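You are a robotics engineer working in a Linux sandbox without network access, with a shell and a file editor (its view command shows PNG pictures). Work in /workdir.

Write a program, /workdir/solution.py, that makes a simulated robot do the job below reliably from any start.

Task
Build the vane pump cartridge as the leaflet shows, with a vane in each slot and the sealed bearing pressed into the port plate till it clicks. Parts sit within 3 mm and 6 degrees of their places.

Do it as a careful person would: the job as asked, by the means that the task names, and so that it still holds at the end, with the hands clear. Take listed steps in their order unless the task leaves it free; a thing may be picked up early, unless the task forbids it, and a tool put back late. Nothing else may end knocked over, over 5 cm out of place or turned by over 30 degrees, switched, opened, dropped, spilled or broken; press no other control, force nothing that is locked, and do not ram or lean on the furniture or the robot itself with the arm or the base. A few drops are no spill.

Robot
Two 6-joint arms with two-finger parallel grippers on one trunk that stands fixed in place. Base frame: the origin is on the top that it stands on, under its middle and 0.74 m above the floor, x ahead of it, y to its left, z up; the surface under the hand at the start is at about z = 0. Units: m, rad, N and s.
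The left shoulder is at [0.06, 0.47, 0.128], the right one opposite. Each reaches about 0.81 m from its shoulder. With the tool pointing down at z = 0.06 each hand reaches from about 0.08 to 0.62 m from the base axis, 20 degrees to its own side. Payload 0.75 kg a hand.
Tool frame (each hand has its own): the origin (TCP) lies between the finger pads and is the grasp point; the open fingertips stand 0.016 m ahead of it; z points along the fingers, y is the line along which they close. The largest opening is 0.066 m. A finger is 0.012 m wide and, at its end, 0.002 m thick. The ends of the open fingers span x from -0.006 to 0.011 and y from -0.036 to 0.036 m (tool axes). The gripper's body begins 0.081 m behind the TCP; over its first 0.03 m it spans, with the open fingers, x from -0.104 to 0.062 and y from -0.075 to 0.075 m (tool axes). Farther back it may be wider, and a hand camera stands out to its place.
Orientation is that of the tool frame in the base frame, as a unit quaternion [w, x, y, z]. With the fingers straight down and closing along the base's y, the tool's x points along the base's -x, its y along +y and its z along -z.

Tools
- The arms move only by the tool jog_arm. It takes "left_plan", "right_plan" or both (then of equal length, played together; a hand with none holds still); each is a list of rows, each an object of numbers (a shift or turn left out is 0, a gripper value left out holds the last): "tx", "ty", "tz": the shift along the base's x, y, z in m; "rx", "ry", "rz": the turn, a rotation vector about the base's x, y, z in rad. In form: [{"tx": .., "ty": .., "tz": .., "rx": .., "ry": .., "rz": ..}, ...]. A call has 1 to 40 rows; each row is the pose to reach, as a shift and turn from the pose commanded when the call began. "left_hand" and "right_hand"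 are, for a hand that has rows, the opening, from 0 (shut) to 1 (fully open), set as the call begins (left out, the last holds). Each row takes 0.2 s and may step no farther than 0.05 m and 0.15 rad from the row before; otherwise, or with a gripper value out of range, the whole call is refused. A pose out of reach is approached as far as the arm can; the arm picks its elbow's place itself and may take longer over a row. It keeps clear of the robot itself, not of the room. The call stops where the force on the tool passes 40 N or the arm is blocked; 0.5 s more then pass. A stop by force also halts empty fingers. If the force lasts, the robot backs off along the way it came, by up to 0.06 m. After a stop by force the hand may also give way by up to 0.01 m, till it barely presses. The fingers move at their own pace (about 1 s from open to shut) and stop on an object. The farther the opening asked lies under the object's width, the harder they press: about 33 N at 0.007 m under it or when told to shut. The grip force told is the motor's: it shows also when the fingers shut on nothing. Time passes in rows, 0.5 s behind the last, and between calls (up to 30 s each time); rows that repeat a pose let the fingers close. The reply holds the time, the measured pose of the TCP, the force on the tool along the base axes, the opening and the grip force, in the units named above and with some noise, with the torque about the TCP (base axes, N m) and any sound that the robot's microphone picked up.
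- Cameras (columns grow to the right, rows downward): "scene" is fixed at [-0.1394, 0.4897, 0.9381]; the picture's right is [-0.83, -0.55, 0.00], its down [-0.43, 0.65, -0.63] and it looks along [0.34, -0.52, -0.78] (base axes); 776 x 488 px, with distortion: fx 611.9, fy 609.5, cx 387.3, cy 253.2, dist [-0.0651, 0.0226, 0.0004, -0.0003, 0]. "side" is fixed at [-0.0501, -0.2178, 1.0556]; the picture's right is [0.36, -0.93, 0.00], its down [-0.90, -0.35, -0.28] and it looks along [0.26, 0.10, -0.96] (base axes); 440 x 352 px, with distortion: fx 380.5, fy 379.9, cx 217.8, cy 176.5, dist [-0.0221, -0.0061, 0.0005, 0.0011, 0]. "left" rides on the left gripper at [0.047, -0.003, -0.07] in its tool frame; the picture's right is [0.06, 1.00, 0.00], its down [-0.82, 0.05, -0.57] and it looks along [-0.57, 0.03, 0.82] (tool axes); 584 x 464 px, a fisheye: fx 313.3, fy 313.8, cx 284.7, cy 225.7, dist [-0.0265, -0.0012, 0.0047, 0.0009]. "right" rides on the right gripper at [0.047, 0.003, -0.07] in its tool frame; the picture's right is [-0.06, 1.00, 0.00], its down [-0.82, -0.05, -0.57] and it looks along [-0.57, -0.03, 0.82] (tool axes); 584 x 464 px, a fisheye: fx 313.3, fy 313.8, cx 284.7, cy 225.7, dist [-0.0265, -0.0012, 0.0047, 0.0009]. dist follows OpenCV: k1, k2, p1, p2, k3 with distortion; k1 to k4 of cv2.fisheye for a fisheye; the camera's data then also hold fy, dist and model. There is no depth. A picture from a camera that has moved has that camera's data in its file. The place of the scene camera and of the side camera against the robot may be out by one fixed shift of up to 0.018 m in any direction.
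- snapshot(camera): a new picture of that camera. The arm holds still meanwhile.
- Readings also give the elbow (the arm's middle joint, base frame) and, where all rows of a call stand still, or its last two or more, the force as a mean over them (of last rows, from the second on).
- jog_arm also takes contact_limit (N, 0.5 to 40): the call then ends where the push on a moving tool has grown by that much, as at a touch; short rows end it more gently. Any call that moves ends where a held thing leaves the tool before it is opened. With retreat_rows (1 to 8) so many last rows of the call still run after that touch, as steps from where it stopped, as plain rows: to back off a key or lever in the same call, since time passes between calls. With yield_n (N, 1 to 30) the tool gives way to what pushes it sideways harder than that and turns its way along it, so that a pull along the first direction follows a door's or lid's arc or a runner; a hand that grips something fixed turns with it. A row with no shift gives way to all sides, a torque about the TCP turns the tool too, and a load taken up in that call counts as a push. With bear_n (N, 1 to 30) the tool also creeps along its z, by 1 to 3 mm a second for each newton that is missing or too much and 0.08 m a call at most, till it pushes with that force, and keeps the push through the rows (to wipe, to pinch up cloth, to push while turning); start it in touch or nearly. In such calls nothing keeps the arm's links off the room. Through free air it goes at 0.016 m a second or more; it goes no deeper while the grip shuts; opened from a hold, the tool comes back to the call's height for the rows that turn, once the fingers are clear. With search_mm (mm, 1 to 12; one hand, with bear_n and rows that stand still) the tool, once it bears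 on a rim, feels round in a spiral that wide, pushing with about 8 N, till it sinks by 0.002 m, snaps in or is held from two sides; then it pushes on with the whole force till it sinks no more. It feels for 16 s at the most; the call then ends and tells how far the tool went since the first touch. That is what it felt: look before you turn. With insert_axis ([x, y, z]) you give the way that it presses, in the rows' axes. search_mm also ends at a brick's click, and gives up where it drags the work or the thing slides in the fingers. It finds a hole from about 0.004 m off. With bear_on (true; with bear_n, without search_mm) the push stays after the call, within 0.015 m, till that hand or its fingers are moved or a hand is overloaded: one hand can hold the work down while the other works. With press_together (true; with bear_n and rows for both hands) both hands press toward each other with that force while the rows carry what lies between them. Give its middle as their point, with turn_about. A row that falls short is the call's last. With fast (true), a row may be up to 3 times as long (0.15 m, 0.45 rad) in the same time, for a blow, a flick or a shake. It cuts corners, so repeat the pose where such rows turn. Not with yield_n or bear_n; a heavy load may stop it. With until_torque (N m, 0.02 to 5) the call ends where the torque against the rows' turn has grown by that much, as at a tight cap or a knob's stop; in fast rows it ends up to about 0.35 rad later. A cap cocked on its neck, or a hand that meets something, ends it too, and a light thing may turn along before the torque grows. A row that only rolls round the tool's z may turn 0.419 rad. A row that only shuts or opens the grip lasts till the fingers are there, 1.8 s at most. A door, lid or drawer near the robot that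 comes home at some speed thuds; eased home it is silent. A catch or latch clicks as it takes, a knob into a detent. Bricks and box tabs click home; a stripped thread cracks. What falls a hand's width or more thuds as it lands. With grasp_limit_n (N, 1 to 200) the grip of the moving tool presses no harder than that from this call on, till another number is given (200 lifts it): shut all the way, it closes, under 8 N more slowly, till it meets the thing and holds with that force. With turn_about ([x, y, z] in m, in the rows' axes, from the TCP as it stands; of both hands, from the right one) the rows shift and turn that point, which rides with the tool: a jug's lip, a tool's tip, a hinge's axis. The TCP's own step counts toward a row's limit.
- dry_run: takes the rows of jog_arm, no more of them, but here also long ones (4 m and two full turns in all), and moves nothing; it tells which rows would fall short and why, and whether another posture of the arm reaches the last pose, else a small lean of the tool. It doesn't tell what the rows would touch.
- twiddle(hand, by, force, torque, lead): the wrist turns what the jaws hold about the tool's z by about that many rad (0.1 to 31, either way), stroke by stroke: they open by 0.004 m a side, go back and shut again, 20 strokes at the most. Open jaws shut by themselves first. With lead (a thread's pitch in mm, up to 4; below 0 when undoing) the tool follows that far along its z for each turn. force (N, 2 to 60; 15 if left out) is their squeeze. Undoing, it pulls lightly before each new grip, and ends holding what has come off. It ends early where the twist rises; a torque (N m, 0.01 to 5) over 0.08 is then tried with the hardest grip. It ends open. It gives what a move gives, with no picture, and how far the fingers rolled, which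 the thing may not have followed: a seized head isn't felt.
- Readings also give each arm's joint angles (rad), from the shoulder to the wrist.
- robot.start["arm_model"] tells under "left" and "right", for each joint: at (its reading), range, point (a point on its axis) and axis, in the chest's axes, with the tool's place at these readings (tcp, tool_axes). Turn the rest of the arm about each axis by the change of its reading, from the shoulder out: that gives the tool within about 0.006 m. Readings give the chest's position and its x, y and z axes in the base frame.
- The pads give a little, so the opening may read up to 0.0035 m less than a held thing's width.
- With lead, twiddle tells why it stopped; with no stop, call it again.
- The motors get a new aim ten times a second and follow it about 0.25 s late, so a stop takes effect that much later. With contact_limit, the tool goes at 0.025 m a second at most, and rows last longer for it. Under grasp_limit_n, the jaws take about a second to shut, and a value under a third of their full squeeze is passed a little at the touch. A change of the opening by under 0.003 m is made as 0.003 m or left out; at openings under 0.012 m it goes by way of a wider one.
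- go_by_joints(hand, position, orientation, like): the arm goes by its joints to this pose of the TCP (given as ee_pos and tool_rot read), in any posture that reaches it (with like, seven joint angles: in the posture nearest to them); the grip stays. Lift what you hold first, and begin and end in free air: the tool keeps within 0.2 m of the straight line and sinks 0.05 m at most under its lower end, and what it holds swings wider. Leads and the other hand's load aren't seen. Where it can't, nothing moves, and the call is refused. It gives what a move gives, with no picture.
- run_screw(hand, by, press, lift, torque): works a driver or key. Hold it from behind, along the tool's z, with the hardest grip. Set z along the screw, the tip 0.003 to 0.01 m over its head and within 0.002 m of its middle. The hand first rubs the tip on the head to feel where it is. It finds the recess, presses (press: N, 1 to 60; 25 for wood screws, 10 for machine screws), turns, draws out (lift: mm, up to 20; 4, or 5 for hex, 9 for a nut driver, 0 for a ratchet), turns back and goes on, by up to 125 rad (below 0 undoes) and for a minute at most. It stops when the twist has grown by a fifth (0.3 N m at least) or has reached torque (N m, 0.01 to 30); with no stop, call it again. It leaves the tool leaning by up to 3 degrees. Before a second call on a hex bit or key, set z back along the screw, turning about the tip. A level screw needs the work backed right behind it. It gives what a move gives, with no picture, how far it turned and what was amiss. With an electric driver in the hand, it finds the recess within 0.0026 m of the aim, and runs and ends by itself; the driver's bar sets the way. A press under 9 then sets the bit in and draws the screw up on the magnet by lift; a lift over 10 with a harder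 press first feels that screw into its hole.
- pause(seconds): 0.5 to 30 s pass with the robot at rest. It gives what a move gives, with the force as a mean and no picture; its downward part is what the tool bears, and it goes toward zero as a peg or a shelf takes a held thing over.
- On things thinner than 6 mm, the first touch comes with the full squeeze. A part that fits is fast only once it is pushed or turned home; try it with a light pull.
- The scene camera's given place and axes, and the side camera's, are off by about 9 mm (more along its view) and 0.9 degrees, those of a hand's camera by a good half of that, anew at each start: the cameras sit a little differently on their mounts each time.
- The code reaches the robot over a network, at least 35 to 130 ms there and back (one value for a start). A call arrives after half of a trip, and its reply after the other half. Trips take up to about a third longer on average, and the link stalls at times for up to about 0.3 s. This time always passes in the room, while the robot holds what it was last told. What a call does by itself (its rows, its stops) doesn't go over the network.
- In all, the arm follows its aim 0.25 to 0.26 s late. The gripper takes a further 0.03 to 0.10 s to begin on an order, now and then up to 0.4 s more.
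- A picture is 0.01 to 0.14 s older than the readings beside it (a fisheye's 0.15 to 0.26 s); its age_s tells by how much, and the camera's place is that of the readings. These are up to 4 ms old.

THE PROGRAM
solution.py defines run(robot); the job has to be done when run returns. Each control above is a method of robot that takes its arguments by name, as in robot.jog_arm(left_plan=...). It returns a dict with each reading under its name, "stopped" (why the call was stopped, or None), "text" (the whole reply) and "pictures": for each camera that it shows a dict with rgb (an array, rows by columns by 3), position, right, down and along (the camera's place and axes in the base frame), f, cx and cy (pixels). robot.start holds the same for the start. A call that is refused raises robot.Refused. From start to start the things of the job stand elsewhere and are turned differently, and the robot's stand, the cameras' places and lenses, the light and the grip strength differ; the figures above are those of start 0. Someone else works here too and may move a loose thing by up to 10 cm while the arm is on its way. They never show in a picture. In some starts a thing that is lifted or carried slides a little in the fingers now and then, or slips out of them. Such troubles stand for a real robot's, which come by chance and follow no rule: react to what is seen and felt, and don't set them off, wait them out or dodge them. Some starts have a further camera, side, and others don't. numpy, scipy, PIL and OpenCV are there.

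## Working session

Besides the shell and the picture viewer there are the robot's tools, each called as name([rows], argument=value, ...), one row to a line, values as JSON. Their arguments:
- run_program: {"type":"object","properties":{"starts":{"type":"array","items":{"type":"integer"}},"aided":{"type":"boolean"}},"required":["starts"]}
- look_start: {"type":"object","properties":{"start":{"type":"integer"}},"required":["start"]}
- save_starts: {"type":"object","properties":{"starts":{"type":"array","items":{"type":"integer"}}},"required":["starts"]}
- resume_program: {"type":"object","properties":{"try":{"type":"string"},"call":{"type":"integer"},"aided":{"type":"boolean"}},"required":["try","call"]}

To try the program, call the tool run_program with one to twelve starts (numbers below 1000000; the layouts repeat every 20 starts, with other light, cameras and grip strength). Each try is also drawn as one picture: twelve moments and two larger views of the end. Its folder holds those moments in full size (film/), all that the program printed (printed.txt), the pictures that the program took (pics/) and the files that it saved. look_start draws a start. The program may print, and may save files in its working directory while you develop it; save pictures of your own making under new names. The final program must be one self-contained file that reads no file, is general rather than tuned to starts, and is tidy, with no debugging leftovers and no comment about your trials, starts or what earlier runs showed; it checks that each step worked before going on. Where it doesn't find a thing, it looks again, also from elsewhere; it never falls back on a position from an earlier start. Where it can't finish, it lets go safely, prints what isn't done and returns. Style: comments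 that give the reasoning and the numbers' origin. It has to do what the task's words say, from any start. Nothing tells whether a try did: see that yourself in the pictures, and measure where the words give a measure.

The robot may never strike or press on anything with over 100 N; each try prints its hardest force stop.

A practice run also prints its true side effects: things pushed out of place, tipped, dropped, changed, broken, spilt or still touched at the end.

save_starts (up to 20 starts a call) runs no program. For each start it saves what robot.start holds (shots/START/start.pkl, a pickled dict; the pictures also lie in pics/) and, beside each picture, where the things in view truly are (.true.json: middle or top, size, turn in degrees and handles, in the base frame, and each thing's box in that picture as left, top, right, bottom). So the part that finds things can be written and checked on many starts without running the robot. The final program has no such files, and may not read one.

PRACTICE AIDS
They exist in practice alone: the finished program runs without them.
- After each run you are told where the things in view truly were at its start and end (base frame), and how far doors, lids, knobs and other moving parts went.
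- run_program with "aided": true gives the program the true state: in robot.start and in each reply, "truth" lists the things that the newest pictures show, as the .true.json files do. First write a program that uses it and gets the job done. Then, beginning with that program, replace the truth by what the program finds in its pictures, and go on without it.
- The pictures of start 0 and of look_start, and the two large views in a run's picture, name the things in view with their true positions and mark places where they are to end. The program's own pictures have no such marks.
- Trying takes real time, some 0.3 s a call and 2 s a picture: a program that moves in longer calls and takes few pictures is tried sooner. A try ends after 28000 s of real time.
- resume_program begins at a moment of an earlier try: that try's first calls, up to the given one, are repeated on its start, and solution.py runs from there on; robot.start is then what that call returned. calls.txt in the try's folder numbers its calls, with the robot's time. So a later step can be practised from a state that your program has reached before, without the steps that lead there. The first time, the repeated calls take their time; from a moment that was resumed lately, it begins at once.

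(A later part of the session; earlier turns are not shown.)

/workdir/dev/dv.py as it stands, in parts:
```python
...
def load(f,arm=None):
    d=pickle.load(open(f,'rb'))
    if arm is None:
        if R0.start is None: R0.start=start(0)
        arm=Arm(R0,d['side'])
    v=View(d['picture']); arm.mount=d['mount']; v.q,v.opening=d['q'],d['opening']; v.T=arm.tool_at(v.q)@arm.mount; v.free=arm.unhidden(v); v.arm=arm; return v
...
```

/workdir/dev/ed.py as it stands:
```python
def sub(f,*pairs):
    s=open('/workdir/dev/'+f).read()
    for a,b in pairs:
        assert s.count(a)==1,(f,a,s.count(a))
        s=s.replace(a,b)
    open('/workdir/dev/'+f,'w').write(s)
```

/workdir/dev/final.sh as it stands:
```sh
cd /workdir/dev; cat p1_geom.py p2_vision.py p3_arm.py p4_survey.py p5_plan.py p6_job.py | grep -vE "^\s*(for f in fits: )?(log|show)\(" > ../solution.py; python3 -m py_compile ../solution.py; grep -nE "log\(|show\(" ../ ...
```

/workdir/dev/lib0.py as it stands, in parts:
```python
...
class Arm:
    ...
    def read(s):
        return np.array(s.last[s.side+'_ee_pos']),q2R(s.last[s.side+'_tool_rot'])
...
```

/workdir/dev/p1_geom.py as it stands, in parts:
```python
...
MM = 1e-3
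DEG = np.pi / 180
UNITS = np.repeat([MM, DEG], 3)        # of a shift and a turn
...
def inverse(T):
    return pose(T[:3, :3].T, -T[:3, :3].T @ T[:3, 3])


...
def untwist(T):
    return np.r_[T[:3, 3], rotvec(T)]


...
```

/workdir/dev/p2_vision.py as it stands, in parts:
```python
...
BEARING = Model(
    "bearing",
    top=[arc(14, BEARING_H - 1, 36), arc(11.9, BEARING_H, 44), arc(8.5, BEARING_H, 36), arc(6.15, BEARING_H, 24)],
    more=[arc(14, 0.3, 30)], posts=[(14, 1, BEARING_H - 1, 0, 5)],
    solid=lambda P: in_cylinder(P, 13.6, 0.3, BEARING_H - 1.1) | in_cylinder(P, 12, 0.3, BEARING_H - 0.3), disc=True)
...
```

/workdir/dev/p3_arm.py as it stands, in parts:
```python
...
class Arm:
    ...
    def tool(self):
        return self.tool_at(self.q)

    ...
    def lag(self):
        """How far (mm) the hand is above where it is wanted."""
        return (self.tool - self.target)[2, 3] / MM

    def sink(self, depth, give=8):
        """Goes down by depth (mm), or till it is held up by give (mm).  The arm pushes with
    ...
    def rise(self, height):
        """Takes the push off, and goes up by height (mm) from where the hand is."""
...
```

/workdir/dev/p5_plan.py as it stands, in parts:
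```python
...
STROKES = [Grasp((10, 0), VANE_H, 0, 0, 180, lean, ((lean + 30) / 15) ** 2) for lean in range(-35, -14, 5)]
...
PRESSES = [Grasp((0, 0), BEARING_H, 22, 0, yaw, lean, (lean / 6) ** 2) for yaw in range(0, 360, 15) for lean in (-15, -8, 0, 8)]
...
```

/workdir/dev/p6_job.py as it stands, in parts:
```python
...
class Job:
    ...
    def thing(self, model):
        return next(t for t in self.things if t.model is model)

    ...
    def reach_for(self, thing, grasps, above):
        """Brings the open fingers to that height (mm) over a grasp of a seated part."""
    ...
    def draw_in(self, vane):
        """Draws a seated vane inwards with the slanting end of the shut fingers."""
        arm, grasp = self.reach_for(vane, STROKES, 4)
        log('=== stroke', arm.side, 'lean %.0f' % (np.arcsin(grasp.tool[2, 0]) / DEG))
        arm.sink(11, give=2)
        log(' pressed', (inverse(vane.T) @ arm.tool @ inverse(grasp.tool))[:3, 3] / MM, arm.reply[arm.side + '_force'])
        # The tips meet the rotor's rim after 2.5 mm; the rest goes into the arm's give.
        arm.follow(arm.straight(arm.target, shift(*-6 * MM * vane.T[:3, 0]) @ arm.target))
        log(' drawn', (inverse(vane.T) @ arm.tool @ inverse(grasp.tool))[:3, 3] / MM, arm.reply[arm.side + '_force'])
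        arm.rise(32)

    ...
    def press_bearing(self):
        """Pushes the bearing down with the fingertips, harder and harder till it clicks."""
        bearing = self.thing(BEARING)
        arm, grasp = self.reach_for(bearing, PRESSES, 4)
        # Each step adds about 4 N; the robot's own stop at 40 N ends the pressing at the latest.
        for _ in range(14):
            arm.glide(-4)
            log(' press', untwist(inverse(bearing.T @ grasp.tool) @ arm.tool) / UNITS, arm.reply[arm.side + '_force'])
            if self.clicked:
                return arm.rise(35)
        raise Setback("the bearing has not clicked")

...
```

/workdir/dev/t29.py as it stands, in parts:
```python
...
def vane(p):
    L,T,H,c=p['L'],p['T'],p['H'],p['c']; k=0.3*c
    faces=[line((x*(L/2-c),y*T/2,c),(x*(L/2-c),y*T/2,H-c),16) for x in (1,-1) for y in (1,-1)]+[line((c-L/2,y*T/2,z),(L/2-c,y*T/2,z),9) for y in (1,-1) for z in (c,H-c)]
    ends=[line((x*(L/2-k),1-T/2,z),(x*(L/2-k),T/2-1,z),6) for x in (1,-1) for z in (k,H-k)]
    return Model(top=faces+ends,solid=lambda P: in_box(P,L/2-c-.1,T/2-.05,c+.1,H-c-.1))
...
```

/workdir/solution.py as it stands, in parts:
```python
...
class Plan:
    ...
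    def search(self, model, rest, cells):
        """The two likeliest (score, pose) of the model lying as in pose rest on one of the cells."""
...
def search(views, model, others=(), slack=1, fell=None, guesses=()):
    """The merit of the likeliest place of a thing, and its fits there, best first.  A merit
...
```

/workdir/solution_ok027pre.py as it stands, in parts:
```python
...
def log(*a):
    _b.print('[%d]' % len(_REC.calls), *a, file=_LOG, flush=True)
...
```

```bash
cd /workdir; sed -n 1000,1420p solution.py
```

```text
# --------------------------------------------------------------------------------------
# Finding the things, and calibrating the arms on them
# --------------------------------------------------------------------------------------

# How far the entries of Arm.errors are expected to lie from zero: joint offsets, the give of
# four joints (per N m), and the tool's own place.
ERROR_SPREAD = np.r_[np.full(6, 2 * DEG), np.array([0.3, 0.3, 1, 1]) * DEG, np.full(3, 3 * MM), np.full(3, 0.5 * DEG)]
FAINT, SURE = 0.2, 0.55         # merits of a search: look-alikes reach 0.4, the things themselves 0.7 to 2


def guesses_round(model, T):
    """T and its turns about the model's axis that a search on the plan can't tell from it."""
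    if model.disc:
        return turned(T, model.period, 7.5)
    return [T, T @ spin(np.pi / 2)] if model is FIXTURE else [T]


def agreed(views, model, T, others, slack):
    """Fits a guess in the nearest views that show much of it; the best fit comes first."""
    fits = []
    for view in sorted(views, key=lambda v: norm(v.T[:3, 3] - T[:3, 3])):
        eye = apply(inverse(T), view.T[:3, 3])
        if len(fits) == 4 or norm(eye) > 0.55:              # from there on, a vane is under 3 pixels thick
            continue
        if len(visible_edges(view, model, T, others)[0]) > 0.4 * len(model.outline(eye / MM)):
            if not fits and tilt_of(T) > 10 * DEG:          # its turn shows only once its slant is about right
                T = fit_roughly(view, model, guesses_round(model, T), others, slack).T
            fits.append(fit_roughly(view, model, [T] if fits else guesses_round(model, T), others, slack))
            T = fits[0].T
    return sorted(fits, key=lambda f: -f.score)


def fit_roughly(view, model, guesses, others, slack):
    """slack: 1 where the arm is calibrated (good to 8 mm and 2 degrees), 3 before that."""
    tipped = tilt_of(guesses[0]) > 10 * DEG             # which way, the search tells only roughly
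    spread = slack * np.array([8, 8, 6, 2 + 3 * tipped, 2 + 3 * tipped, 3])
    reach = round(slack * 16 * MM * view.f[0] / norm(view.T[:3, 3] - guesses[0][:3, 3]))         # twice that, in pixels
    found = fit_best(view, model, guesses, spread, reach, others)
    return fit(view, model, found.T, spread, others, reach=10 if slack > 1 else 6) if slack > 1 or tipped else found


def peaks(view, response, least, apart, most):
    """The lines of sight, each going down by 1, to the highest peaks of a picture's response."""
    rays = []
    while response.max() > least and len(rays) < most:
        at = cv2.minMaxLoc(response)[3]
        cv2.circle(response, at, apart, 0, -1)
        ray = view.T[:3, :3] @ view.ray(at)
        if ray[2] < -0.55:                  # else it is too far off, or beyond the bench
            rays.append(ray / -ray[2])
    return rays


def busy_patches(view, others, height):
    """Where the view has many edges that no known thing accounts for: points at that height."""
    edges, eye = np.linalg.norm(view.field(), axis=2), view.T[:3, 3]
    for model, T in others:
        uv = view.project(apply(inverse(view.T) @ T, model.cloud))
        cv2.fillConvexPoly(edges, cv2.convexHull(uv.clip(-2000, 2000).astype(np.int32)), 0)
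    return [eye + ray * (eye[2] - height) for ray in peaks(view, cv2.GaussianBlur(edges, (0, 0), 14), 0.15, 35, 6)]


def black_patches(view, others):
    """Where the view has black patches of a vane's size: for each, a point on its line of sight
    and that line's direction.  The point is at the height of the face that the patch lies on."""
    black = ((view.blackness(view.channels[..., 0]) > 0.8) & view.free).astype(np.float32)
    response = cv2.GaussianBlur(black, (0, 0), 3.5) - cv2.GaussianBlur(black, (0, 0), 13)
    eye, patches = view.T[:3, 3], []
    for ray in peaks(view, response, 0.2, 14, 40):
        # A vane's middle is about 7 mm over what it lies on.
        trail = eye + ray * (eye[2] - np.arange(90, 6, -1)[:, None] * MM)
        lands = np.any([model.solid(apply(inverse(T), trail - 7.5 * MM * UP) / MM) for model, T in others if model.solid], 0)
        middle = trail[lands.argmax() if lands.any() else -1]
        if all(norm(middle[:2] - T[:2, 3]) > {VANE: 0.012, MAST: 0.06, FOOT: 0.16}.get(model, 0) for model, T in others):
            patches.append((middle + 7 * MM * ray, ray))
    return patches


def leaning_places(view, model, fell):
    """Lists of (score, pose) of a round part that has come down aslant, up to 0.1 m from where it
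    fell: with its lowest point near the bench, on the fixture's deck or on the ring."""
    plan = Plan(view, fell[:2], 0.14)
    near = np.hypot(plan.x - fell[0], plan.y - fell[1]) < 0.1
    slants = [pitch(tilt * DEG) for tilt in range(12, 70, 11)]
    return [[place for T in slants for place in plan.search(model, shift(z=height * MM - model.bottom(T)) @ T, near)]
            for height in (5, DECK, DECK + RING_H)]


def likely_places(view, model, others, fell):
    """Lists of (score, pose), one for each way in which the thing may lie: on the bench and, if
    it may have fallen from the point fell, on the other things."""
    if isinstance(model, Vane):
        slid = [max((slide(view, model, T, 8) for T in turned(shift(*foot - model.middle[2] * (ray + UP)), np.pi, 15)),
                    key=lambda f: f.score) for foot, ray in black_patches(view, others)]
        return [[(f.score, f.T) for f in slid]]
    if isinstance(model, Toppled):
        fits = [fit_best(view, model, [T @ rest for T in turned(shift(*point[:2]), 2 * np.pi, 6)], (15, 15, 6, 2, 2, 4), 20)
                for point in busy_patches(view, others, model.middle[2]) for rest in model.rests]
        return [[(f.score, f.T) for f in fits if f.count > 80]]
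    # Farther off than the camera is high, things are too foreshortened to search for.
    eye = view.T[:3, 3]
    plan = Plan(view, eye[:2] + 0.5 * eye[2] * view.T[:2, 2], eye[2])
    covered = [plan.under(other, T) for other, T in others]
    free = np.ones(plan.x.shape, bool) & ~np.any(covered, 0)
    lists = [plan.search(model, rest, free) for rest in model.rests]
    if fell is not None:
        lists += [[place for (other, T), cells in zip(others, covered) if cells.any() for height in other.ledges
                   for place in plan.search(model, shift(z=T[2, 3] + height * MM) @ rest, cells)] for rest in model.rests]
        lists += leaning_places(view, model, fell)
    return lists


def colour_match(view, model, T):
    """From 0 to 1.  A hole may have a vane's outline, but is not as black; the ring, the plate and
    the bearing have outlines in common, but only the plate is brass: in a glare, a fifth of it."""
    if isinstance(model, Vane):
        inside = view.colours(T, model.middle / MM + model.high * [[-0.5, 0, 0.2], [0, 0, 0.3], [0.5, 0, 0.2]])
        return view.blackness(inside.mean(1).max(initial=0))
    brass = view.brassiness(T, model.top[:, :3] * [0.85, 0.85, 1]) * model.disc
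    return 1 if (brass > 0.1 if model is PLATE else brass < 0.6) else 0.5


def merit_of(model, fits):
    """The sum of the scores over what chance gives, so that a look-alike that fits from one side
    only loses."""
    return sum(colour_match(f.view, model, f.T) * f.score - 0.4 for f in fits)


def is_taken(model, T, others):
    """Whether a thing at T would lie where a like one is known to, or for the most part well
    inside another."""
    inner = apply(T, model.middle + (model.top[:, :3] * MM - model.middle) * [0.7, 0.7, 0]) + 4 * MM * UP
    return any(norm((T - known)[:2, 3]) < 0.009 if other.name == model.name
               else other.solid and other.solid(apply(inverse(known), inner) / MM).mean() > 0.5 for other, known in others)


def search(views, model, others=(), slack=1, fell=None, guesses=()):
    """The merit of the likeliest place of a thing, and its fits there, best first.  A merit
    under FAINT means that the thing isn't in the views."""
    places = list(guesses)
    for lists in zip(*(likely_places(view, model, others, fell) for view in views)):
        tried = []
        for _, T in sorted(sum(lists, []), key=lambda place: -place[0]):
            if len(tried) < 3 and all(norm(T[:3, 3] - t[:3, 3]) > 0.02 for t in tried):
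                tried.append(T)
        places += tried
    best = (0, [])
    for T in places:
        fits = agreed(views, model, T, others, slack)
        # A fit has found something else if it has left the height of its guess by more than the arm can err.
        if fits and abs(model.bottom(fits[0].T) - model.bottom(T)) < 0.018 * slack and not is_taken(model, fits[0].T, others):
            best = max(best, (merit_of(model, fits), fits), key=lambda rated: rated[0])
    return best


def rack_places(rack):
    return [rack @ shift((k - 2.5) * RACK_PITCH * MM, 0, RACK_FLOOR * MM) @ spin(np.pi / 2) for k in range(6)]


def slot_is_filled(view, T):
    """Whether there is a vane at T in a view from straight above: an empty slot shows the brass
    plate under it, and is less than half grey."""
    points = list(product(np.linspace(0, 5.5, 6), (-1.2, 0, 1.2), [VANE_H]))
    return view.greyness(T, points) > 0.62


def sticks_out(view, T):
    """Whether the vane whose place is T lies over 1.5 mm outside it.  Seen from straight above,
    its grey then covers the brass there."""
    return view.greyness(T, [(VANE_W / 2 + 1.5, y, VANE_H - 1) for y in (-0.8, 0, 0.8)]) > 0.5


def faces_are_clear(view, fixture, rotor):
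    """Whether, seen from straight above, nothing lies on the ring and the rotor or leans out of a
    slot.  Within 1.5 mm a vane's edge changes the brightness nearly fourfold, a reflection on
    the steel less than twofold."""
    paths = ([(fixture, arc(36.5, DECK + RING_H, 190, span=(a + 15, a + 165))) for a in (0, 180)]
             + [(rotor, arc(22, ROTOR_FACE, 24, span=(a + 14, a + 46))) for a in range(0, 360, 60)]
             + [(rotor, arc(10.3, ROTOR_FACE, 130))])
    greys = [np.log(view.colours(T, path).mean(1) + 15) for T, path in paths]
    return all(abs(grey[3:] - grey[:-3]).max(initial=0) < np.log(2.2) for grey in greys)


def find_leaflet(views):
    """The leaflet's pose to about 12 mm: where it is brighter inside its outline than outside."""
    up = LEAFLET_SLOPE / norm(LEAFLET_SLOPE)
    rim = [(t * LEAFLET_SLOPE + [0, y, 0], up * (1 - 2 * t)) for t in (0, 1) for y in np.linspace(-190, 190, 6)]
    rim += [(t * LEAFLET_SLOPE + [0, 210 * s, 0], np.array([0, -s, 0])) for t in (0.1, 0.35, 0.6, 0.85) for s in (1, -1)]
    pairs = np.array([[point + s * 12 * inward for point, inward in rim] for s in (1, -1)]) * MM
    # It stands to be read: beyond the parts, and facing the robot.
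    spots = np.stack(np.meshgrid(np.arange(0.35, 0.75, 0.012), np.arange(-0.5, 0.5, 0.012), 0), -1).reshape(-1, 3)
    yaws = np.arange(-30, 31, 3) * DEG
    score = np.zeros((len(yaws), len(spots)))
    for view in views:
        paper = cv2.morphologyEx(view.channels[..., 0], cv2.MORPH_CLOSE, np.ones((7, 7)))      # without the print
        for k, yaw in enumerate(yaws):
            P = apply(inverse(view.T), apply(spin(yaw), pairs)[:, :, None] + spots).astype(np.float32)
            uv = view.project(P).astype(np.float32)
            inner, outer = (cv2.remap(paper, at[..., 0], at[..., 1], cv2.INTER_NEAREST) + 1 for at in uv)
            score[k] += (np.clip(inner / outer - 1, -0.25, 0.25) * view.sees(uv).all(0)).sum(0)
    k, j = np.unravel_index(score.argmax(), score.shape)
    return pose(None, spots[j]) @ spin(yaws[k])


def calibrate(arms, sightings):
    """Fits both arms' errors so that each thing stands flat on the bench, in one place for
    all views.  sightings: for each model, its fits."""
    terms = []
    for k, (model, fits) in enumerate(sightings.items()):
        for f in fits:
            R, p = f.seen[:3, :3], f.seen[:3, 3]
            apart = yaw_of(fits[0].T) - yaw_of(f.T)
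            seen = f.seen @ spin(apart - wrap(apart, model.period))
            carry = np.block([[R, np.cross(p, R.T).T], [np.zeros((3, 3)), R]])
            # On top of the fit's own scatter: play in the joints, and 0.4 % of the distance.
            scatter = carry @ np.linalg.inv(f.information) @ carry.T + np.diag((UNITS * np.repeat([0.3, 0.12], 3)) ** 2)
            scatter[:3, :3] += np.outer(p, p) * 0.004 ** 2
            terms.append((k, f.view, seen, np.linalg.inv(np.linalg.cholesky(scatter))))
    views = {view for _, view, _, _ in terms}
    first = np.array([[*fits[0].T[:2, 3], yaw_of(fits[0].T)] for fits in sightings.values()])

    def unpack(x):
        return dict(zip(arms, x[:32].reshape(2, 16) * ERROR_SPREAD)), first + x[32:].reshape(-1, 3) * 0.01

    def misfit(x):
        errors, places = unpack(x)
        cameras = {view: view.arm.tool_at(view.q, errors[view.arm]) @ view.arm.mount for view in views}
        things = [inverse(shift(*p[:2]) @ spin(p[2])) for p in places]
        return np.concatenate([x[:32]] + [W @ untwist(seen @ things[k] @ cameras[view]) for k, view, seen, W in terms])

    start = np.r_[np.concatenate([arm.errors / ERROR_SPREAD for arm in arms]), np.zeros(first.size)]
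    solved = least_squares(misfit, start, loss="soft_l1", f_scale=2.0, max_nfev=15)
    errors, places = unpack(solved.x)
    for arm in arms:
        arm.errors = errors[arm]
    return {model: shift(*p[:2]) @ spin(p[2]) for model, p in zip(sightings, places)}


# --------------------------------------------------------------------------------------
# Choosing the arm and the grasp
# --------------------------------------------------------------------------------------

PICK_RISE = 45          # mm: the hand comes down on a part from this high
# The corners of the gripper's body and of its camera (in the tool's frame).
HAND_CORNERS = np.array([(x, s * y, z) for x, y, z in ((-104, 75, -81), (62, 75, -81), (65, 25, -58), (78, 25, -77))
                         for s in (1, -1)]) * MM


class Thing:
    def __init__(self, model, T):
        self.model, self.T = model, T
        self.handled = False            # once it has been in the fingers, it may have fallen anywhere


class Grasp:
    """A way to hold a part (mm and degrees in the part's frame).

    The fingers close across width at the point at, their tips down to the height floor, and
    stand gap clear of it on either side when open.  The hand is turned by yaw, and leans about
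    its closing line: towards its camera for a lean below zero.
    """

    def __init__(self, at, floor, width, gap, yaw, lean, cost):
        height = floor + 7 * np.cos(lean * DEG) + 5 * abs(np.sin(lean * DEG))
        self.tool = shift(at[0] * MM, at[1] * MM, height * MM) @ spin(yaw * DEG) @ pitch(lean * DEG) @ DOWN @ inverse(PADS)
        self.width, self.opening, self.cost = width, width + 2 * gap, cost


def hand_clearance(points, opening):
    """How far (mm) the nearest of the points (m, in the tool's frame) is from the hand.  The
    body and the camera get 8 mm extra, for the arm's errors of angle."""
    x, y, back = points[:, 0] / MM, abs(points[:, 1]) / MM, 16 - points[:, 2] / MM
    out = y - opening / 2
    fingers = np.max([-back, -2.4 - 0.36 * back - x, x - np.interp(back, [0, 33, 42], [7.7, 14.3, 24]),
                      0.09 * np.minimum(back, 40) - out, out - np.interp(back, [0, 33, 42], [2.2, 16.7, 30])], 0)
    body = np.max([97 - back, -104 - x, x - 62, y - 75], 0) - 8
    camera = np.max([72 - back, 25 - x, x - 78, y - 32], 0) - 8
    return np.min([fingers, body, camera], initial=99)


def all_grasps():
    """For each model, the ways to hold it.  A lean of 20 degrees is the unit of all costs."""
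    leans = [(lean, (lean / 20) ** 2) for lean in (-42, -35, -28, -20, -10, 0, 10, 20, 30)]
    around = range(0, 360, 15)
    # The rotor is taken by its shaft, 10 mm over its face, and the bearing by its outer race.
    grasps = {model: [Grasp((0, 0), floor, width, gap, yaw, lean, cost) for yaw in around for lean, cost in leans]
              for model, floor, width, gap in ((ROTOR, 48, 12, 10), (BEARING, 3, 28, 8))}
    # The plate is taken by its boss, best where no fingertip can catch in a port.
    grasps[PLATE] = [Grasp((0, 0), PLATE_H + 1.5, 36, 7, yaw, lean, cost + 2 * (15 < yaw % 180 < 65))
                     for yaw in around for lean, cost in leans]
    # The ring is wider than the hand opens, so it is taken by its wall, best where both of
    # the wall's faces are parallel: on the axes of its oval bore.
    grasps[RING] = []
    for a in np.array(around) * DEG:
        at = (42 + bore(a)) / 2 * np.array([np.cos(a), np.sin(a)])
        grasps[RING] += [Grasp(at, 5, 42 - bore(a), 8, a / DEG + side, lean, 2 * cost + 2 * abs(np.sin(2 * a)))
                         for side in (90, -90) for lean, cost in leans]
    grasps = {model: [g for g in some if hand_clearance(apply(inverse(g.tool), model.cloud), g.opening) > 1]
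              for model, some in grasps.items()}
    # A vane's +x side goes outwards: with the camera there, and leaning that way, the shaft
    # neither hides the slot nor meets the fingers.  They open no wider than they must, for the pins.
    grasps[VANE] = [Grasp((0, 0), 14, VANE_T, 4, 180, lean, ((lean + 12) / 15) ** 2) for lean in range(-35, 21, 5)]
    for model in FALLEN:
        grasps[model] = [fallen_grasp(model, lean, cost) for lean, cost in leans]
    # By its ends, for a vane that lies alongside something.
    for model in (FLAT_VANE, EDGEWISE_VANE):
        grasps[model] += [Grasp((0, 0), max(model.high[2] - 10, 0), VANE_H, 4, 90, lean, cost + 3) for lean, cost in leans]
    return grasps


def fallen_grasp(model, lean, cost, x=0):
    """The rotor is taken across its middle, where its weight has no lever; a vane at x from its
    middle, with the fingertips down on the bench if it lies flat."""
    if model is TOPPLED_ROTOR:
        return Grasp((0, 0), 19, 54, 6, 0, lean, cost)
    return Grasp((x, 0), max(model.high[2] - 10, 0), 2 * model.high[1], 4, 0, lean, cost)


GRASPS = all_grasps()
# To stand a part up, the hand takes it leaning back by 38 degrees, and sets it down leaning
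# forward by 52: so the body first, and then the camera, stay 12 mm off the bench.
RIGHTING = {model: [fallen_grasp(model, 38, 0, x=7)] for model in FALLEN}
# The shut fingers lean outwards, so that the lower corner of their tips dips into the gap beyond a
# seated vane, 1 mm from the ring's wall.
STROKES = [Grasp((10, 0), VANE_H, 0, 0, 180, lean, ((lean + 30) / 15) ** 2) for lean in range(-35, -14, 5)]
# The fingertips, 22 mm apart, stand on the bearing's outer race, on either side of the shaft.
PRESSES = [Grasp((0, 0), BEARING_H, 22, 0, yaw, lean, (lean / 6) ** 2) for yaw in range(0, 360, 15) for lean in (-15, -8, 0, 8)]


def room_for(tool, openings, cloud):
    """How far (mm) the hand is from the nearest point of the cloud."""
    near = apply(inverse(tool), cloud[np.linalg.norm(cloud - tool[:3, 3], axis=1) < 0.25])
    return min(hand_clearance(near, opening) for opening in openings)


def strain(arm, tool, grasp, rise, cloud):
    """The cost of working at that tool pose and up to rise (mm) above; infinite if the arm
    can't, or if the hand would meet the bench or a point of the cloud.  As the hand comes
    straight down, its closing line has to be about level."""
    top = shift(z=rise * MM) @ tool
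    lowest = apply(tool, HAND_CORNERS)[:, 2].min() / MM
    if lowest < 8 or abs(tool[2, 1]) > 0.16 or not (arm.reaches(top) and arm.reaches(tool)):
        return np.inf
    room = room_for(tool, (grasp.width, grasp.opening), cloud)
    if room < -1:                       # up to that, the cloud's own errors may be to blame
        return np.inf
    # A nearly straight elbow or wrist follows less well, as does the last joint near its stop;
    # and what has failed may fail again.
    q = arm.joints_for(tool)
    snags = sum(norm((T - tool)[:3, 3]) < 0.02 and norm(rotvec(inverse(T) @ tool)) < 20 * DEG for T in arm.snags)
    return ((max(arm.stretch(top) - 0.55, 0) / 0.02) ** 2 + 8 * max(0.7 - q[4], 0) + 12 * max(abs(q[5]) - 2.83, 0)
            + 0.5 * max(6 - room, 0) + 4 * max(1 - room, 0) + 0.3 * max(25 - lowest, 0) + 3 * snags ** 2)


def alike(model, T):
    """The poses in which a part looks as it does in T."""
    return [T @ spin(a) for a in np.arange(0, 2 * np.pi - 1e-6, model.period or 15 * DEG)]


class Way:
    """An arm's way to carry a part from the pose start to the pose end."""

    def __init__(self, arm, grasp, start, end, cost):
        self.arm, self.grasp, self.start, self.end, self.cost = arm, grasp, start, end, cost


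def holds(arms, grasps, poses, rise, cloud):
    """All (cost, arm, grasp, pose) that are possible at one of the poses, cheapest first."""
    tried = [(g.cost + strain(arm, T @ g.tool, g, rise, cloud), arm, g, T) for arm in arms for g in grasps for T in poses]
    return sorted((h for h in tried if h[0] < np.inf), key=lambda h: h[0])


def direct_way(model, start, endings, cloud):
    """The cheapest way from start to one of the endings (see holds) in one grasp, or None."""
    best = None
    for cost, arm, grasp, end in endings:
        if best and cost >= best.cost - 0.3:
            break
        for T in alike(model, start):
            total = cost + strain(arm, T @ grasp.tool, grasp, PICK_RISE, cloud)
            if total < (best.cost if best else np.inf):
                best = Way(arm, grasp, T, end, total)
    return best


def way_to_the_bench(model, beginnings, endings, spots, cloud):
    """The way from one of the beginnings to one of the spots from which there is a direct way
    on to one of the endings, or None."""
    best = None
    for extra, spot in spots if beginnings and endings else ():
        if best and extra >= best.cost - beginnings[0][0] - endings[0][0] - 1:
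            break
        for end in turned(spot, 2 * np.pi, 30):
            first = min(((cost + strain(arm, end @ g.tool, g, PICK_RISE, cloud), arm, g, T) for cost, arm, g, T in beginnings[:3]),
                        key=lambda h: h[0])
            onward = first[0] < np.inf and direct_way(model, end, endings[:3], cloud)
            if onward and extra + first[0] + onward.cost < (best.cost if best else np.inf):
                best = Way(*first[1:], end, extra + first[0] + onward.cost)
    return best


def free_spots(model, things, near):
    """Free places on the bench for a part, with their cost, cheapest first.  The open fingers
    need 35 mm round it."""
    taken = np.vstack([apply(t.T, t.model.cloud) for t in things])[:, :2]
    spots = []
    for x, y in product(np.arange(0.12, 0.46, 0.02), np.arange(-0.36, 0.37, 0.02)):
        room = np.linalg.norm(taken - [x, y], axis=1).min() - model.high[0] * MM
        if room > 0.035 and not any(t.model.covers(apply(inverse(t.T), [x, y, 0]) / MM) for t in things):
            spots.append((10 * norm(near[:2] - [x, y]) + 50 * max(0.06 - room, 0), shift(x, y)))
    return sorted(spots, key=lambda s: s[0])


# --------------------------------------------------------------------------------------
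# The job
# --------------------------------------------------------------------------------------

ORDER = [RING, ROTOR] + [VANE] * 6 + [PLATE, BEARING]          # as on the leaflet
CARRY = 0.125           # things travel this high: the finished cartridge is 104 mm tall
DETOUR = 3              # the cost (see strain) of setting a part down and taking it afresh
```

```bash
cd /workdir/dev; PYTHONPATH=. python3 - <<'E'
from ed import sub
sub('p6_job.py',
("""        arm, grasp = self.reach_for(vane, STROKES, 4)
        log('=== stroke', arm.side, 'lean %.0f' % (np.arcsin(grasp.tool[2, 0]) / DEG))
        arm.sink(11, give=2)
        log(' pressed', (inverse(vane.T) @ arm.tool @ inverse(grasp.tool))[:3, 3] / MM, arm.reply[arm.side + '_force'])
""","""        arm, _ = self.reach_for(vane, STROKES, 4)
        log('=== stroke', arm.side)
        arm.sink(11, give=2)
        log(' pressed', (inverse(vane.T) @ arm.tool)[:3, 3] / MM, arm.reply[arm.side + '_force'])
"""),
("(inverse(vane.T) @ arm.tool @ inverse(grasp.tool))[:3, 3] / MM, arm.reply[arm.side + '_force'])\n        arm.rise(32)","(inverse(vane.T) @ arm.tool)[:3, 3] / MM, arm.reply[arm.side + '_force'])\n        arm.rise(32)"),
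("""        bearing = self.thing(BEARING)
        arm, grasp = self.reach_for(bearing, PRESSES, 4)
""","""        arm, _ = self.reach_for(self.thing(BEARING), PRESSES, 4)
"""),
("untwist(inverse(bearing.T @ grasp.tool) @ arm.tool) / UNITS, arm.reply","arm.lag(), arm.reply"))
E
head -3 p3_arm.py | cat -A | head; tail -2 p2_vision.py | cat -A
```

```text
$
# --------------------------------------------------------------------------------------$
# The arms$
            cv2.circle(best, (int(j), int(i)), 16, -1.0, -1)$
        return found$
```

```bash
cd /workdir/dev; sed -i '1i\\' p3_arm.py; sh final.sh; cd ..; python3 - <<'E'
import ast,re
src=open('solution.py').read()
t=ast.parse(src)
# unused locals / names
names=[n.id for n in ast.walk(t) if isinstance(n,ast.Name) and isinstance(n.ctx,ast.Load)]+[n.attr for n in ast.walk(t) if isinstance(n,ast.Attribute) and isinstance(n.ctx,ast.Load)]
for n in ast.walk(t):
    if isinstance(n,(ast.FunctionDef,ast.ClassDef)) and n.name not in names and not n.name.startswith('__'): print('unused def',n.name)
    if isinstance(n,ast.FunctionDef):
        loads={m.id for m in ast.walk(n) if isinstance(m,ast.Name) and isinstance(m.ctx,ast.Load)}
        for m in ast.walk(n):
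            if isinstance(m,ast.Name) and isinstance(m.ctx,ast.Store) and m.id not in loads and m.id!='_': print('unused local',n.name,m.id)
        for a in n.args.args:
            if a.arg not in loads and a.arg!='self': print('unused arg',n.name,a.arg)
for n in t.body:
    if isinstance(n,ast.Assign):
        for m in ast.walk(n):
            if isinstance(m,ast.Name) and isinstance(m.ctx,ast.Store) and m.id not in names: print('unused global',m.id)
for n in ast.walk(t):
    if isinstance(n,ast.Attribute) and isinstance(n.ctx,ast.Store) and n.attr not in names: print('unused attr',n.attr)
print(re.findall(r'\n{4,}',src), max(map(len,src.splitlines())))
print([l for l in src.splitlines() if re.search(r'\b(start \d|trial|run \d|earlier|debug|open\()',l)])
E
```

```text
  2102  14306 104570 ../solution.py
unused def run
unused local insert attempt
[] 144
[]
```

run_program(starts=[2000,2001,2002,2003,2004,2005])

```text
start 2000: the program ran to its end; ended at 781 s after 357 calls; force stops 0; side effects: none; picture: runs/067_start2000/film.png
truly, at the start (base frame, m): cam ring middle [0.161, 0.188, 0.012], turned 87.0 degrees; slotted rotor middle [0.391, 0.188, 0.036], turned 44.0 degrees; carbon vane middle [0.204, -0.12, 0.016], turned -30.0 degrees; carbon vane middle [0.188, -0.148, 0.016], turned -30.0 degrees; carbon vane middle [0.172, -0.175, 0.016], turned -30.0 degrees; carbon vane middle [0.156, -0.203, 0.016], turned -30.0 degrees; carbon vane middle [0.14, -0.231, 0.016], turned -30.0 degrees; carbon vane middle [0.124, -0.258, 0.016], turned -30.0 degrees; port plate middle [0.358, -0.176, 0.01], turned 64.0 degrees; sealed bearing middle [0.343, -0.375, 0.005], turned -66.0 degrees; leaflet middle [0.565, -0.081, 0.133],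 turned -92.0 degrees; vane rack middle [0.164, -0.189, 0.006], turned -120.0 degrees; rotor block middle [0.27, 0.285, 0.008], turned -90.0 degrees
truly, at the end (base frame, m): cam ring middle [0.235, 0.0, 0.058], turned -90.0 degrees; slotted rotor middle [0.235, 0.0, 0.068], turned -151.0 degrees; carbon vane middle [0.236, 0.021, 0.058], turned -92.0 degrees; carbon vane middle [0.252, 0.009, 0.058], turned -151.0 degrees; carbon vane middle [0.218, 0.01, 0.058], turned -32.0 degrees; carbon vane middle [0.234, -0.02, 0.058], turned 88.0 degrees; carbon vane middle [0.252, -0.01, 0.058], turned 149.0 degrees; carbon vane middle [0.218, -0.009, 0.058], turned 28.0 degrees; port plate middle [0.235, 0.0, 0.08], turned 90.0 degrees; sealed bearing middle [0.235, 0.0, 0.09], turned 113.0 degrees; rotor block middle [0.27, 0.285, 0.008], turned -90.0 degrees; vane rack middle [0.16, -0.191, 0.006], turned -120.0 degrees
Done: all parts are seen in their seats, and the bearing has clicked home.

start 2001: the program ran to its end; ended at 1069 s after 469 calls; force stops 0; side effects: none; picture: runs/067_start2001/film.png
truly, at the start (base frame, m): cam ring middle [0.343, 0.204, 0.012], turned -156.0 degrees; slotted rotor middle [0.184, 0.051, 0.036], turned -18.0 degrees; carbon vane middle [0.271, -0.125, 0.016], turned -11.0 degrees; carbon vane middle [0.265, -0.156, 0.016], turned -11.0 degrees; carbon vane middle [0.259, -0.188, 0.016], turned -11.0 degrees; carbon vane middle [0.252, -0.219, 0.016], turned -11.0 degrees; carbon vane middle [0.246, -0.25, 0.016], turned -11.0 degrees; carbon vane middle [0.239, -0.282, 0.016], turned -11.0 degrees; port plate middle [0.376, -0.09, 0.01], turned 80.0 degrees; sealed bearing middle [0.424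, -0.331, 0.005], turned 16.0 degrees; vane rack middle [0.255, -0.203, 0.006], turned -101.0 degrees; leaflet middle [0.627, 0.144, 0.133], turned -88.0 degrees; rotor block middle [0.32, 0.335, 0.008], turned -90.0 degrees
truly, at the end (base frame, m): cam ring middle [0.285, 0.05, 0.058], turned -90.0 degrees; slotted rotor middle [0.285, 0.05, 0.068], turned 151.0 degrees; carbon vane middle [0.302, 0.06, 0.058], turned -149.0 degrees; carbon vane middle [0.268, 0.04, 0.058], turned 31.0 degrees; carbon vane middle [0.285, 0.03, 0.058], turned 91.0 degrees; port plate middle [0.285, 0.05, 0.08], turned 90.0 degrees; sealed bearing middle [0.285, 0.05, 0.09], turned -164.0 degrees; rotor block middle [0.32, 0.335, 0.008], turned -90.0 degrees; vane rack middle [0.253, -0.209, 0.006], turned -102.0 degrees
Done: all parts are seen in their seats, and the bearing has clicked home.

start 2002: the program ran to its end; ended at 1037 s after 462 calls; force stops 0; side effects: none; picture: runs/067_start2002/film.png
truly, at the start (base frame, m): cam ring middle [0.446, 0.18, 0.012], turned 104.0 degrees; slotted rotor middle [0.348, 0.325, 0.033], turned 54.0 degrees; carbon vane middle [0.242, -0.094, 0.016], turned 8.0 degrees; carbon vane middle [0.246, -0.126, 0.016], turned 8.0 degrees; carbon vane middle [0.25, -0.158, 0.016], turned 8.0 degrees; carbon vane middle [0.255, -0.189, 0.016], turned 8.0 degrees; carbon vane middle [0.259, -0.221, 0.016], turned 8.0 degrees; carbon vane middle [0.263, -0.253, 0.016], turned 8.0 degrees; port plate middle [0.262, 0.212, 0.01], turned 97.0 degrees; sealed bearing middle [0.141, 0.066, 0.005], turned -15.0 degrees; vane rack middle [0.253, -0.173, 0.006], turned -82.0 degrees; rotor block middle [0.271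, 0.324, 0.008], turned -93.0 degrees; leaflet middle [0.627, 0.139, 0.133], turned -92.0 degrees
truly, at the end (base frame, m): cam ring middle [0.285, 0.05, 0.058], turned 90.0 degrees; slotted rotor middle [0.285, 0.05, 0.068], turned 90.0 degrees; carbon vane middle [0.302, 0.04, 0.058], turned 150.0 degrees; carbon vane middle [0.285, 0.069, 0.058], turned -89.0 degrees; carbon vane middle [0.268, 0.06, 0.058], turned -31.0 degrees; carbon vane middle [0.302, 0.06, 0.058], turned -150.0 degrees; carbon vane middle [0.268, 0.04, 0.058], turned 30.0 degrees; carbon vane middle [0.285, 0.03, 0.058], turned 90.0 degrees; port plate middle [0.285, 0.05, 0.08], turned 90.0 degrees; sealed bearing middle [0.285, 0.05, 0.09], turned -59.0 degrees; rotor block middle [0.271, 0.324, 0.008], turned -93.0 degrees; vane rack middle [0.253, -0.178, 0.006], turned -83.0 degrees
Done: all parts are seen in their seats, and the bearing has clicked home.

start 2003: the program ran to its end; ended at 836 s after 379 calls; force stops 0; side effects: none; picture: runs/067_start2003/film.png
truly, at the start (base frame, m): cam ring middle [0.381, 0.166, 0.012], turned 141.0 degrees; slotted rotor middle [0.091, 0.033, 0.036], turned -7.0 degrees; carbon vane middle [0.195, -0.137, 0.016], turned 24.0 degrees; carbon vane middle [0.208, -0.167, 0.016], turned 24.0 degrees; carbon vane middle [0.221, -0.196, 0.016], turned 24.0 degrees; carbon vane middle [0.234, -0.225, 0.016], turned 24.0 degrees; carbon vane middle [0.247, -0.254, 0.016], turned 24.0 degrees; carbon vane middle [0.26, -0.284, 0.016], turned 24.0 degrees; port plate middle [0.399, -0.033, 0.01], turned -155.0 degrees; sealed bearing middle [0.107, -0.203, 0.005], turned 42.0 degrees; leaflet middle [0.587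, 0.106, 0.133], turned -92.0 degrees; vane rack middle [0.227, -0.211, 0.006], turned -66.0 degrees; rotor block middle [0.27, 0.285, 0.008], turned -90.0 degrees
truly, at the end (base frame, m): cam ring middle [0.235, 0.0, 0.058], turned 90.0 degrees; slotted rotor middle [0.235, 0.0, 0.068], turned 152.0 degrees; carbon vane middle [0.234, 0.02, 0.058], turned -88.0 degrees; carbon vane middle [0.253, 0.011, 0.058], turned -148.0 degrees; carbon vane middle [0.218, 0.009, 0.058], turned -28.0 degrees; carbon vane middle [0.252, -0.009, 0.058], turned 152.0 degrees; carbon vane middle [0.218, -0.01, 0.058], turned 32.0 degrees; carbon vane middle [0.235, -0.02, 0.058], turned 92.0 degrees; port plate middle [0.235, 0.0, 0.08], turned -90.0 degrees; sealed bearing middle [0.235, 0.0, 0.09], turned 42.0 degrees; rotor block middle [0.27, 0.285, 0.008], turned -90.0 degrees; vane rack middle [0.222, -0.212, 0.006], turned -66.0 degrees
Setback: stopped in row 5 (right hand): the held thing left the tool; the commanded pose is now the measured one
Done: all parts are seen in their seats, and the bearing has clicked home.

start 2004: the program ran to its end; ended at 970 s after 429 calls; force stops 0; side effects: none; picture: runs/067_start2004/film.png
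truly, at the start (base frame, m): cam ring middle [0.4, 0.196, 0.012], turned -69.0 degrees; slotted rotor middle [0.176, 0.246, 0.036], turned 110.0 degrees; carbon vane middle [0.297, -0.124, 0.016], turned -12.0 degrees; carbon vane middle [0.29, -0.155, 0.016], turned -12.0 degrees; carbon vane middle [0.283, -0.187, 0.016], turned -12.0 degrees; carbon vane middle [0.276, -0.218, 0.016], turned -12.0 degrees; carbon vane middle [0.27, -0.249, 0.016], turned -12.0 degrees; carbon vane middle [0.263, -0.281, 0.016], turned -12.0 degrees; port plate middle [0.396, -0.104, 0.01], turned 53.0 degrees; sealed bearing middle [0.398, 0.054, 0.005], turned 66.0 degrees; vane rack middle [0.28, -0.202, 0.006], turned -102.0 degrees; leaflet middle [0.589, -0.055, 0.133], turned -89.0 degrees; rotor block middle [0.32, 0.335, 0.008], turned -90.0 degrees
truly, at the end (base frame, m): cam ring middle [0.285, 0.05, 0.058], turned -90.0 degrees; slotted rotor middle [0.285, 0.05, 0.068], turned 148.0 degrees; carbon vane middle [0.302, 0.04, 0.058], turned 148.0 degrees; carbon vane middle [0.268, 0.061, 0.058], turned 148.0 degrees; carbon vane middle [0.286, 0.069, 0.058], turned -92.0 degrees; carbon vane middle [0.303, 0.059, 0.058], turned -152.0 degrees; carbon vane middle [0.267, 0.04, 0.058], turned 28.0 degrees; carbon vane middle [0.285, 0.03, 0.058], turned 88.0 degrees; port plate middle [0.285, 0.05, 0.08], turned 90.0 degrees; sealed bearing middle [0.285, 0.05, 0.09], turned 140.0 degrees; rotor block middle [0.32, 0.335, 0.008], turned -90.0 degrees; vane rack middle [0.277, -0.203, 0.006], turned -102.0 degrees
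Setback: right hand out of reach, approached as far as the arm can
Done: all parts are seen in their seats, and the bearing has clicked home.

start 2005: the program ran to its end; ended at 798 s after 364 calls; force stops 0; side effects: none; picture: runs/067_start2005/film.png
truly, at the start (base frame, m): cam ring middle [0.376, -0.079, 0.012], turned -102.0 degrees; slotted rotor middle [0.382, 0.189, 0.036], turned 91.0 degrees; carbon vane middle [0.155, -0.253, 0.016], turned 35.0 degrees; carbon vane middle [0.174, -0.28, 0.016], turned 35.0 degrees; carbon vane middle [0.192, -0.306, 0.016], turned 35.0 degrees; carbon vane middle [0.21, -0.332, 0.016], turned 35.0 degrees; carbon vane middle [0.228, -0.358, 0.016], turned 35.0 degrees; carbon vane middle [0.246, -0.385, 0.016], turned 35.0 degrees; port plate middle [0.012, -0.143, 0.01], turned -44.0 degrees; sealed bearing middle [0.427, -0.205, 0.005], turned -154.0 degrees; vane rack middle [0.201, -0.319, 0.006], turned -55.0 degrees; rotor block middle [0.27, 0.185, 0.008], turned -90.0 degrees; leaflet middle [0.616, -0.17, 0.133], turned -92.0 degrees
truly, at the end (base frame, m): cam ring middle [0.235, -0.1, 0.058], turned 90.0 degrees; slotted rotor middle [0.235, -0.1, 0.068], turned 31.0 degrees; carbon vane middle [0.253, -0.11, 0.058], turned 151.0 degrees; carbon vane middle [0.218, -0.09, 0.058], turned -29.0 degrees; carbon vane middle [0.235, -0.119, 0.058], turned 90.0 degrees; carbon vane middle [0.235, -0.08, 0.058], turned -90.0 degrees; carbon vane middle [0.218, -0.11, 0.058], turned 30.0 degrees; carbon vane middle [0.252, -0.09, 0.058], turned -149.0 degrees; port plate middle [0.235, -0.1, 0.08], turned 90.0 degrees; sealed bearing middle [0.235, -0.1, 0.09], turned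 -151.0 degrees; vane rack middle [0.2, -0.32, 0.006], turned -55.0 degrees; rotor block middle [0.27, 0.185, 0.008], turned -90.0 degrees
Done: all parts are seen in their seats, and the bearing has clicked home.
```

```bash
cd /workdir/runs/067_start2001; ls; ls pics | tail -5; ls pics | wc -l; tail -5 calls.txt; grep -n -i "reach" ../067_start2004/calls.txt | head; head -5 ../067_start2004/calls.txt
```

```text
calls.txt
film
film.png
pics
printed.txt
solution.py
504_left.png
507_left.json
507_left.png
509_left.json
509_left.png
294
465 1056.5 s jog_arm
466 1057.5 s jog_arm
467 1060.9 s jog_arm
468 1061.9 s jog_arm
469 1068.7 s jog_arm
1 0.8 s go_by_joints
2 4.0 s jog_arm
3 4.9 s go_by_joints
4 9.3 s jog_arm
5 9.4 s snapshot
```

View /workdir/runs/067_start2001/film.png

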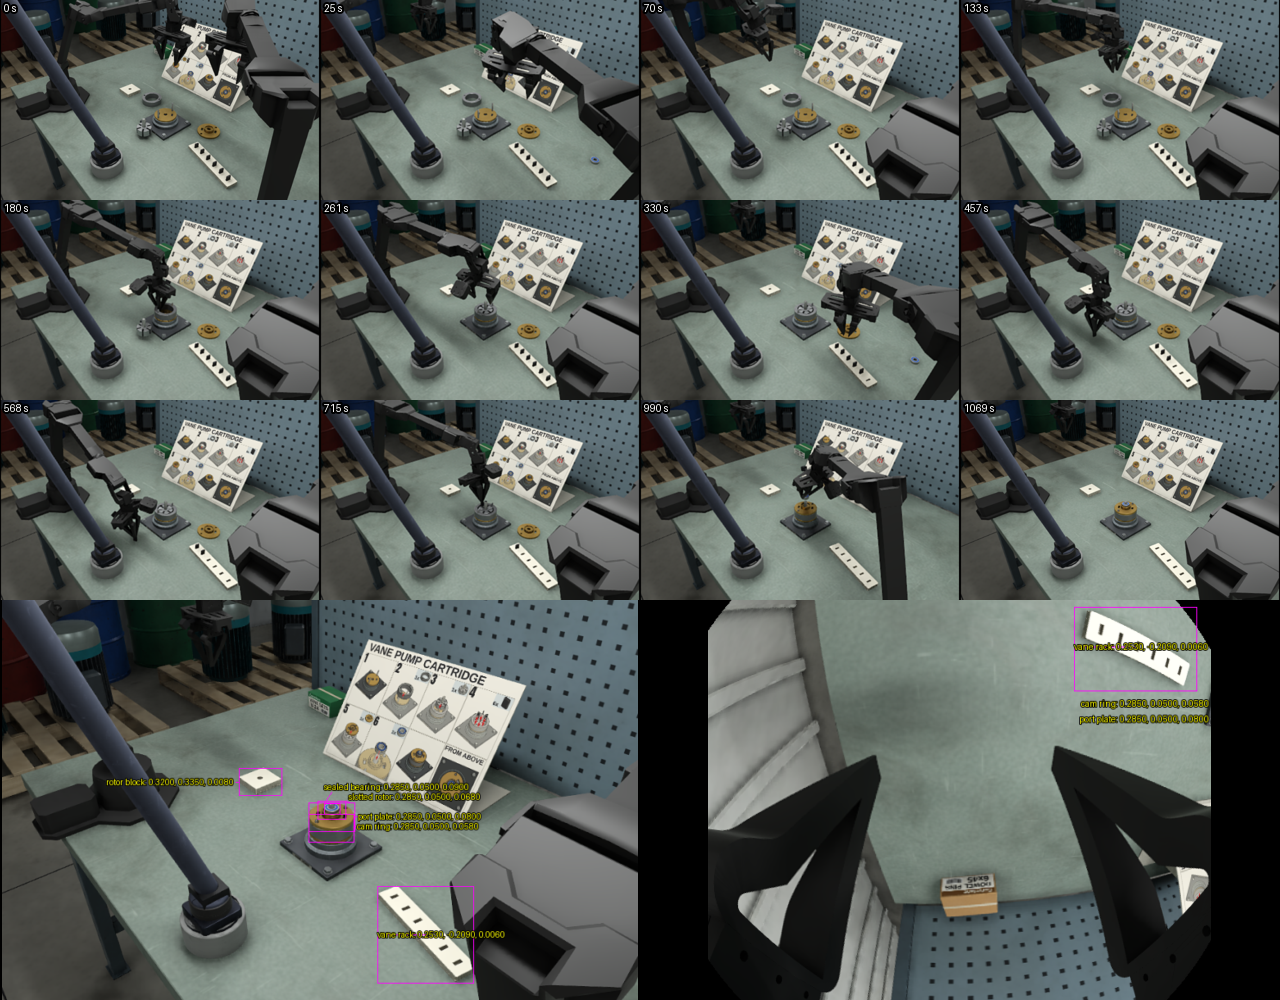

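```bash
cd /workdir/runs/067_start2001; python3 - <<'E'
import glob,json,cv2,numpy as np,re
fs=sorted(glob.glob('pics/*.png'),key=lambda f:int(re.findall(r'(\d+)_',f)[0]))
sel=[]
for f in fs:
    j=json.load(open(f[:-4]+'.json'))
    p=np.array(j['position']);a=np.array(j['along'])
    if np.hypot(p[0]-.285,p[1]-.05)<.025 and p[2]>.2: sel.append(f)
print(sel)
ims=[cv2.imread(f)[40:300,160:420] for f in sel[-6:]]
cv2.imwrite('/tmp/a.png',cv2.resize(np.vstack([np.hstack(ims[:3]),np.hstack(ims[3:])]),None,fx=1.3,fy=1.3))
E
```

```text
['pics/092_left.png', 'pics/129_left.png', 'pics/158_right.png', 'pics/187_right.png', 'pics/240_left.png', 'pics/293_left.png', 'pics/354_left.png', 'pics/410_left.png', 'pics/435_right.png', 'pics/450_right.png', 'pics/453_right.png', 'pics/463_right.png', 'pics/477_right.png', 'pics/480_right.png', 'pics/482_right.png', 'pics/484_right.png', 'pics/486_right.png', 'pics/488_right.png', 'pics/490_right.png', 'pics/498_right.png']
```

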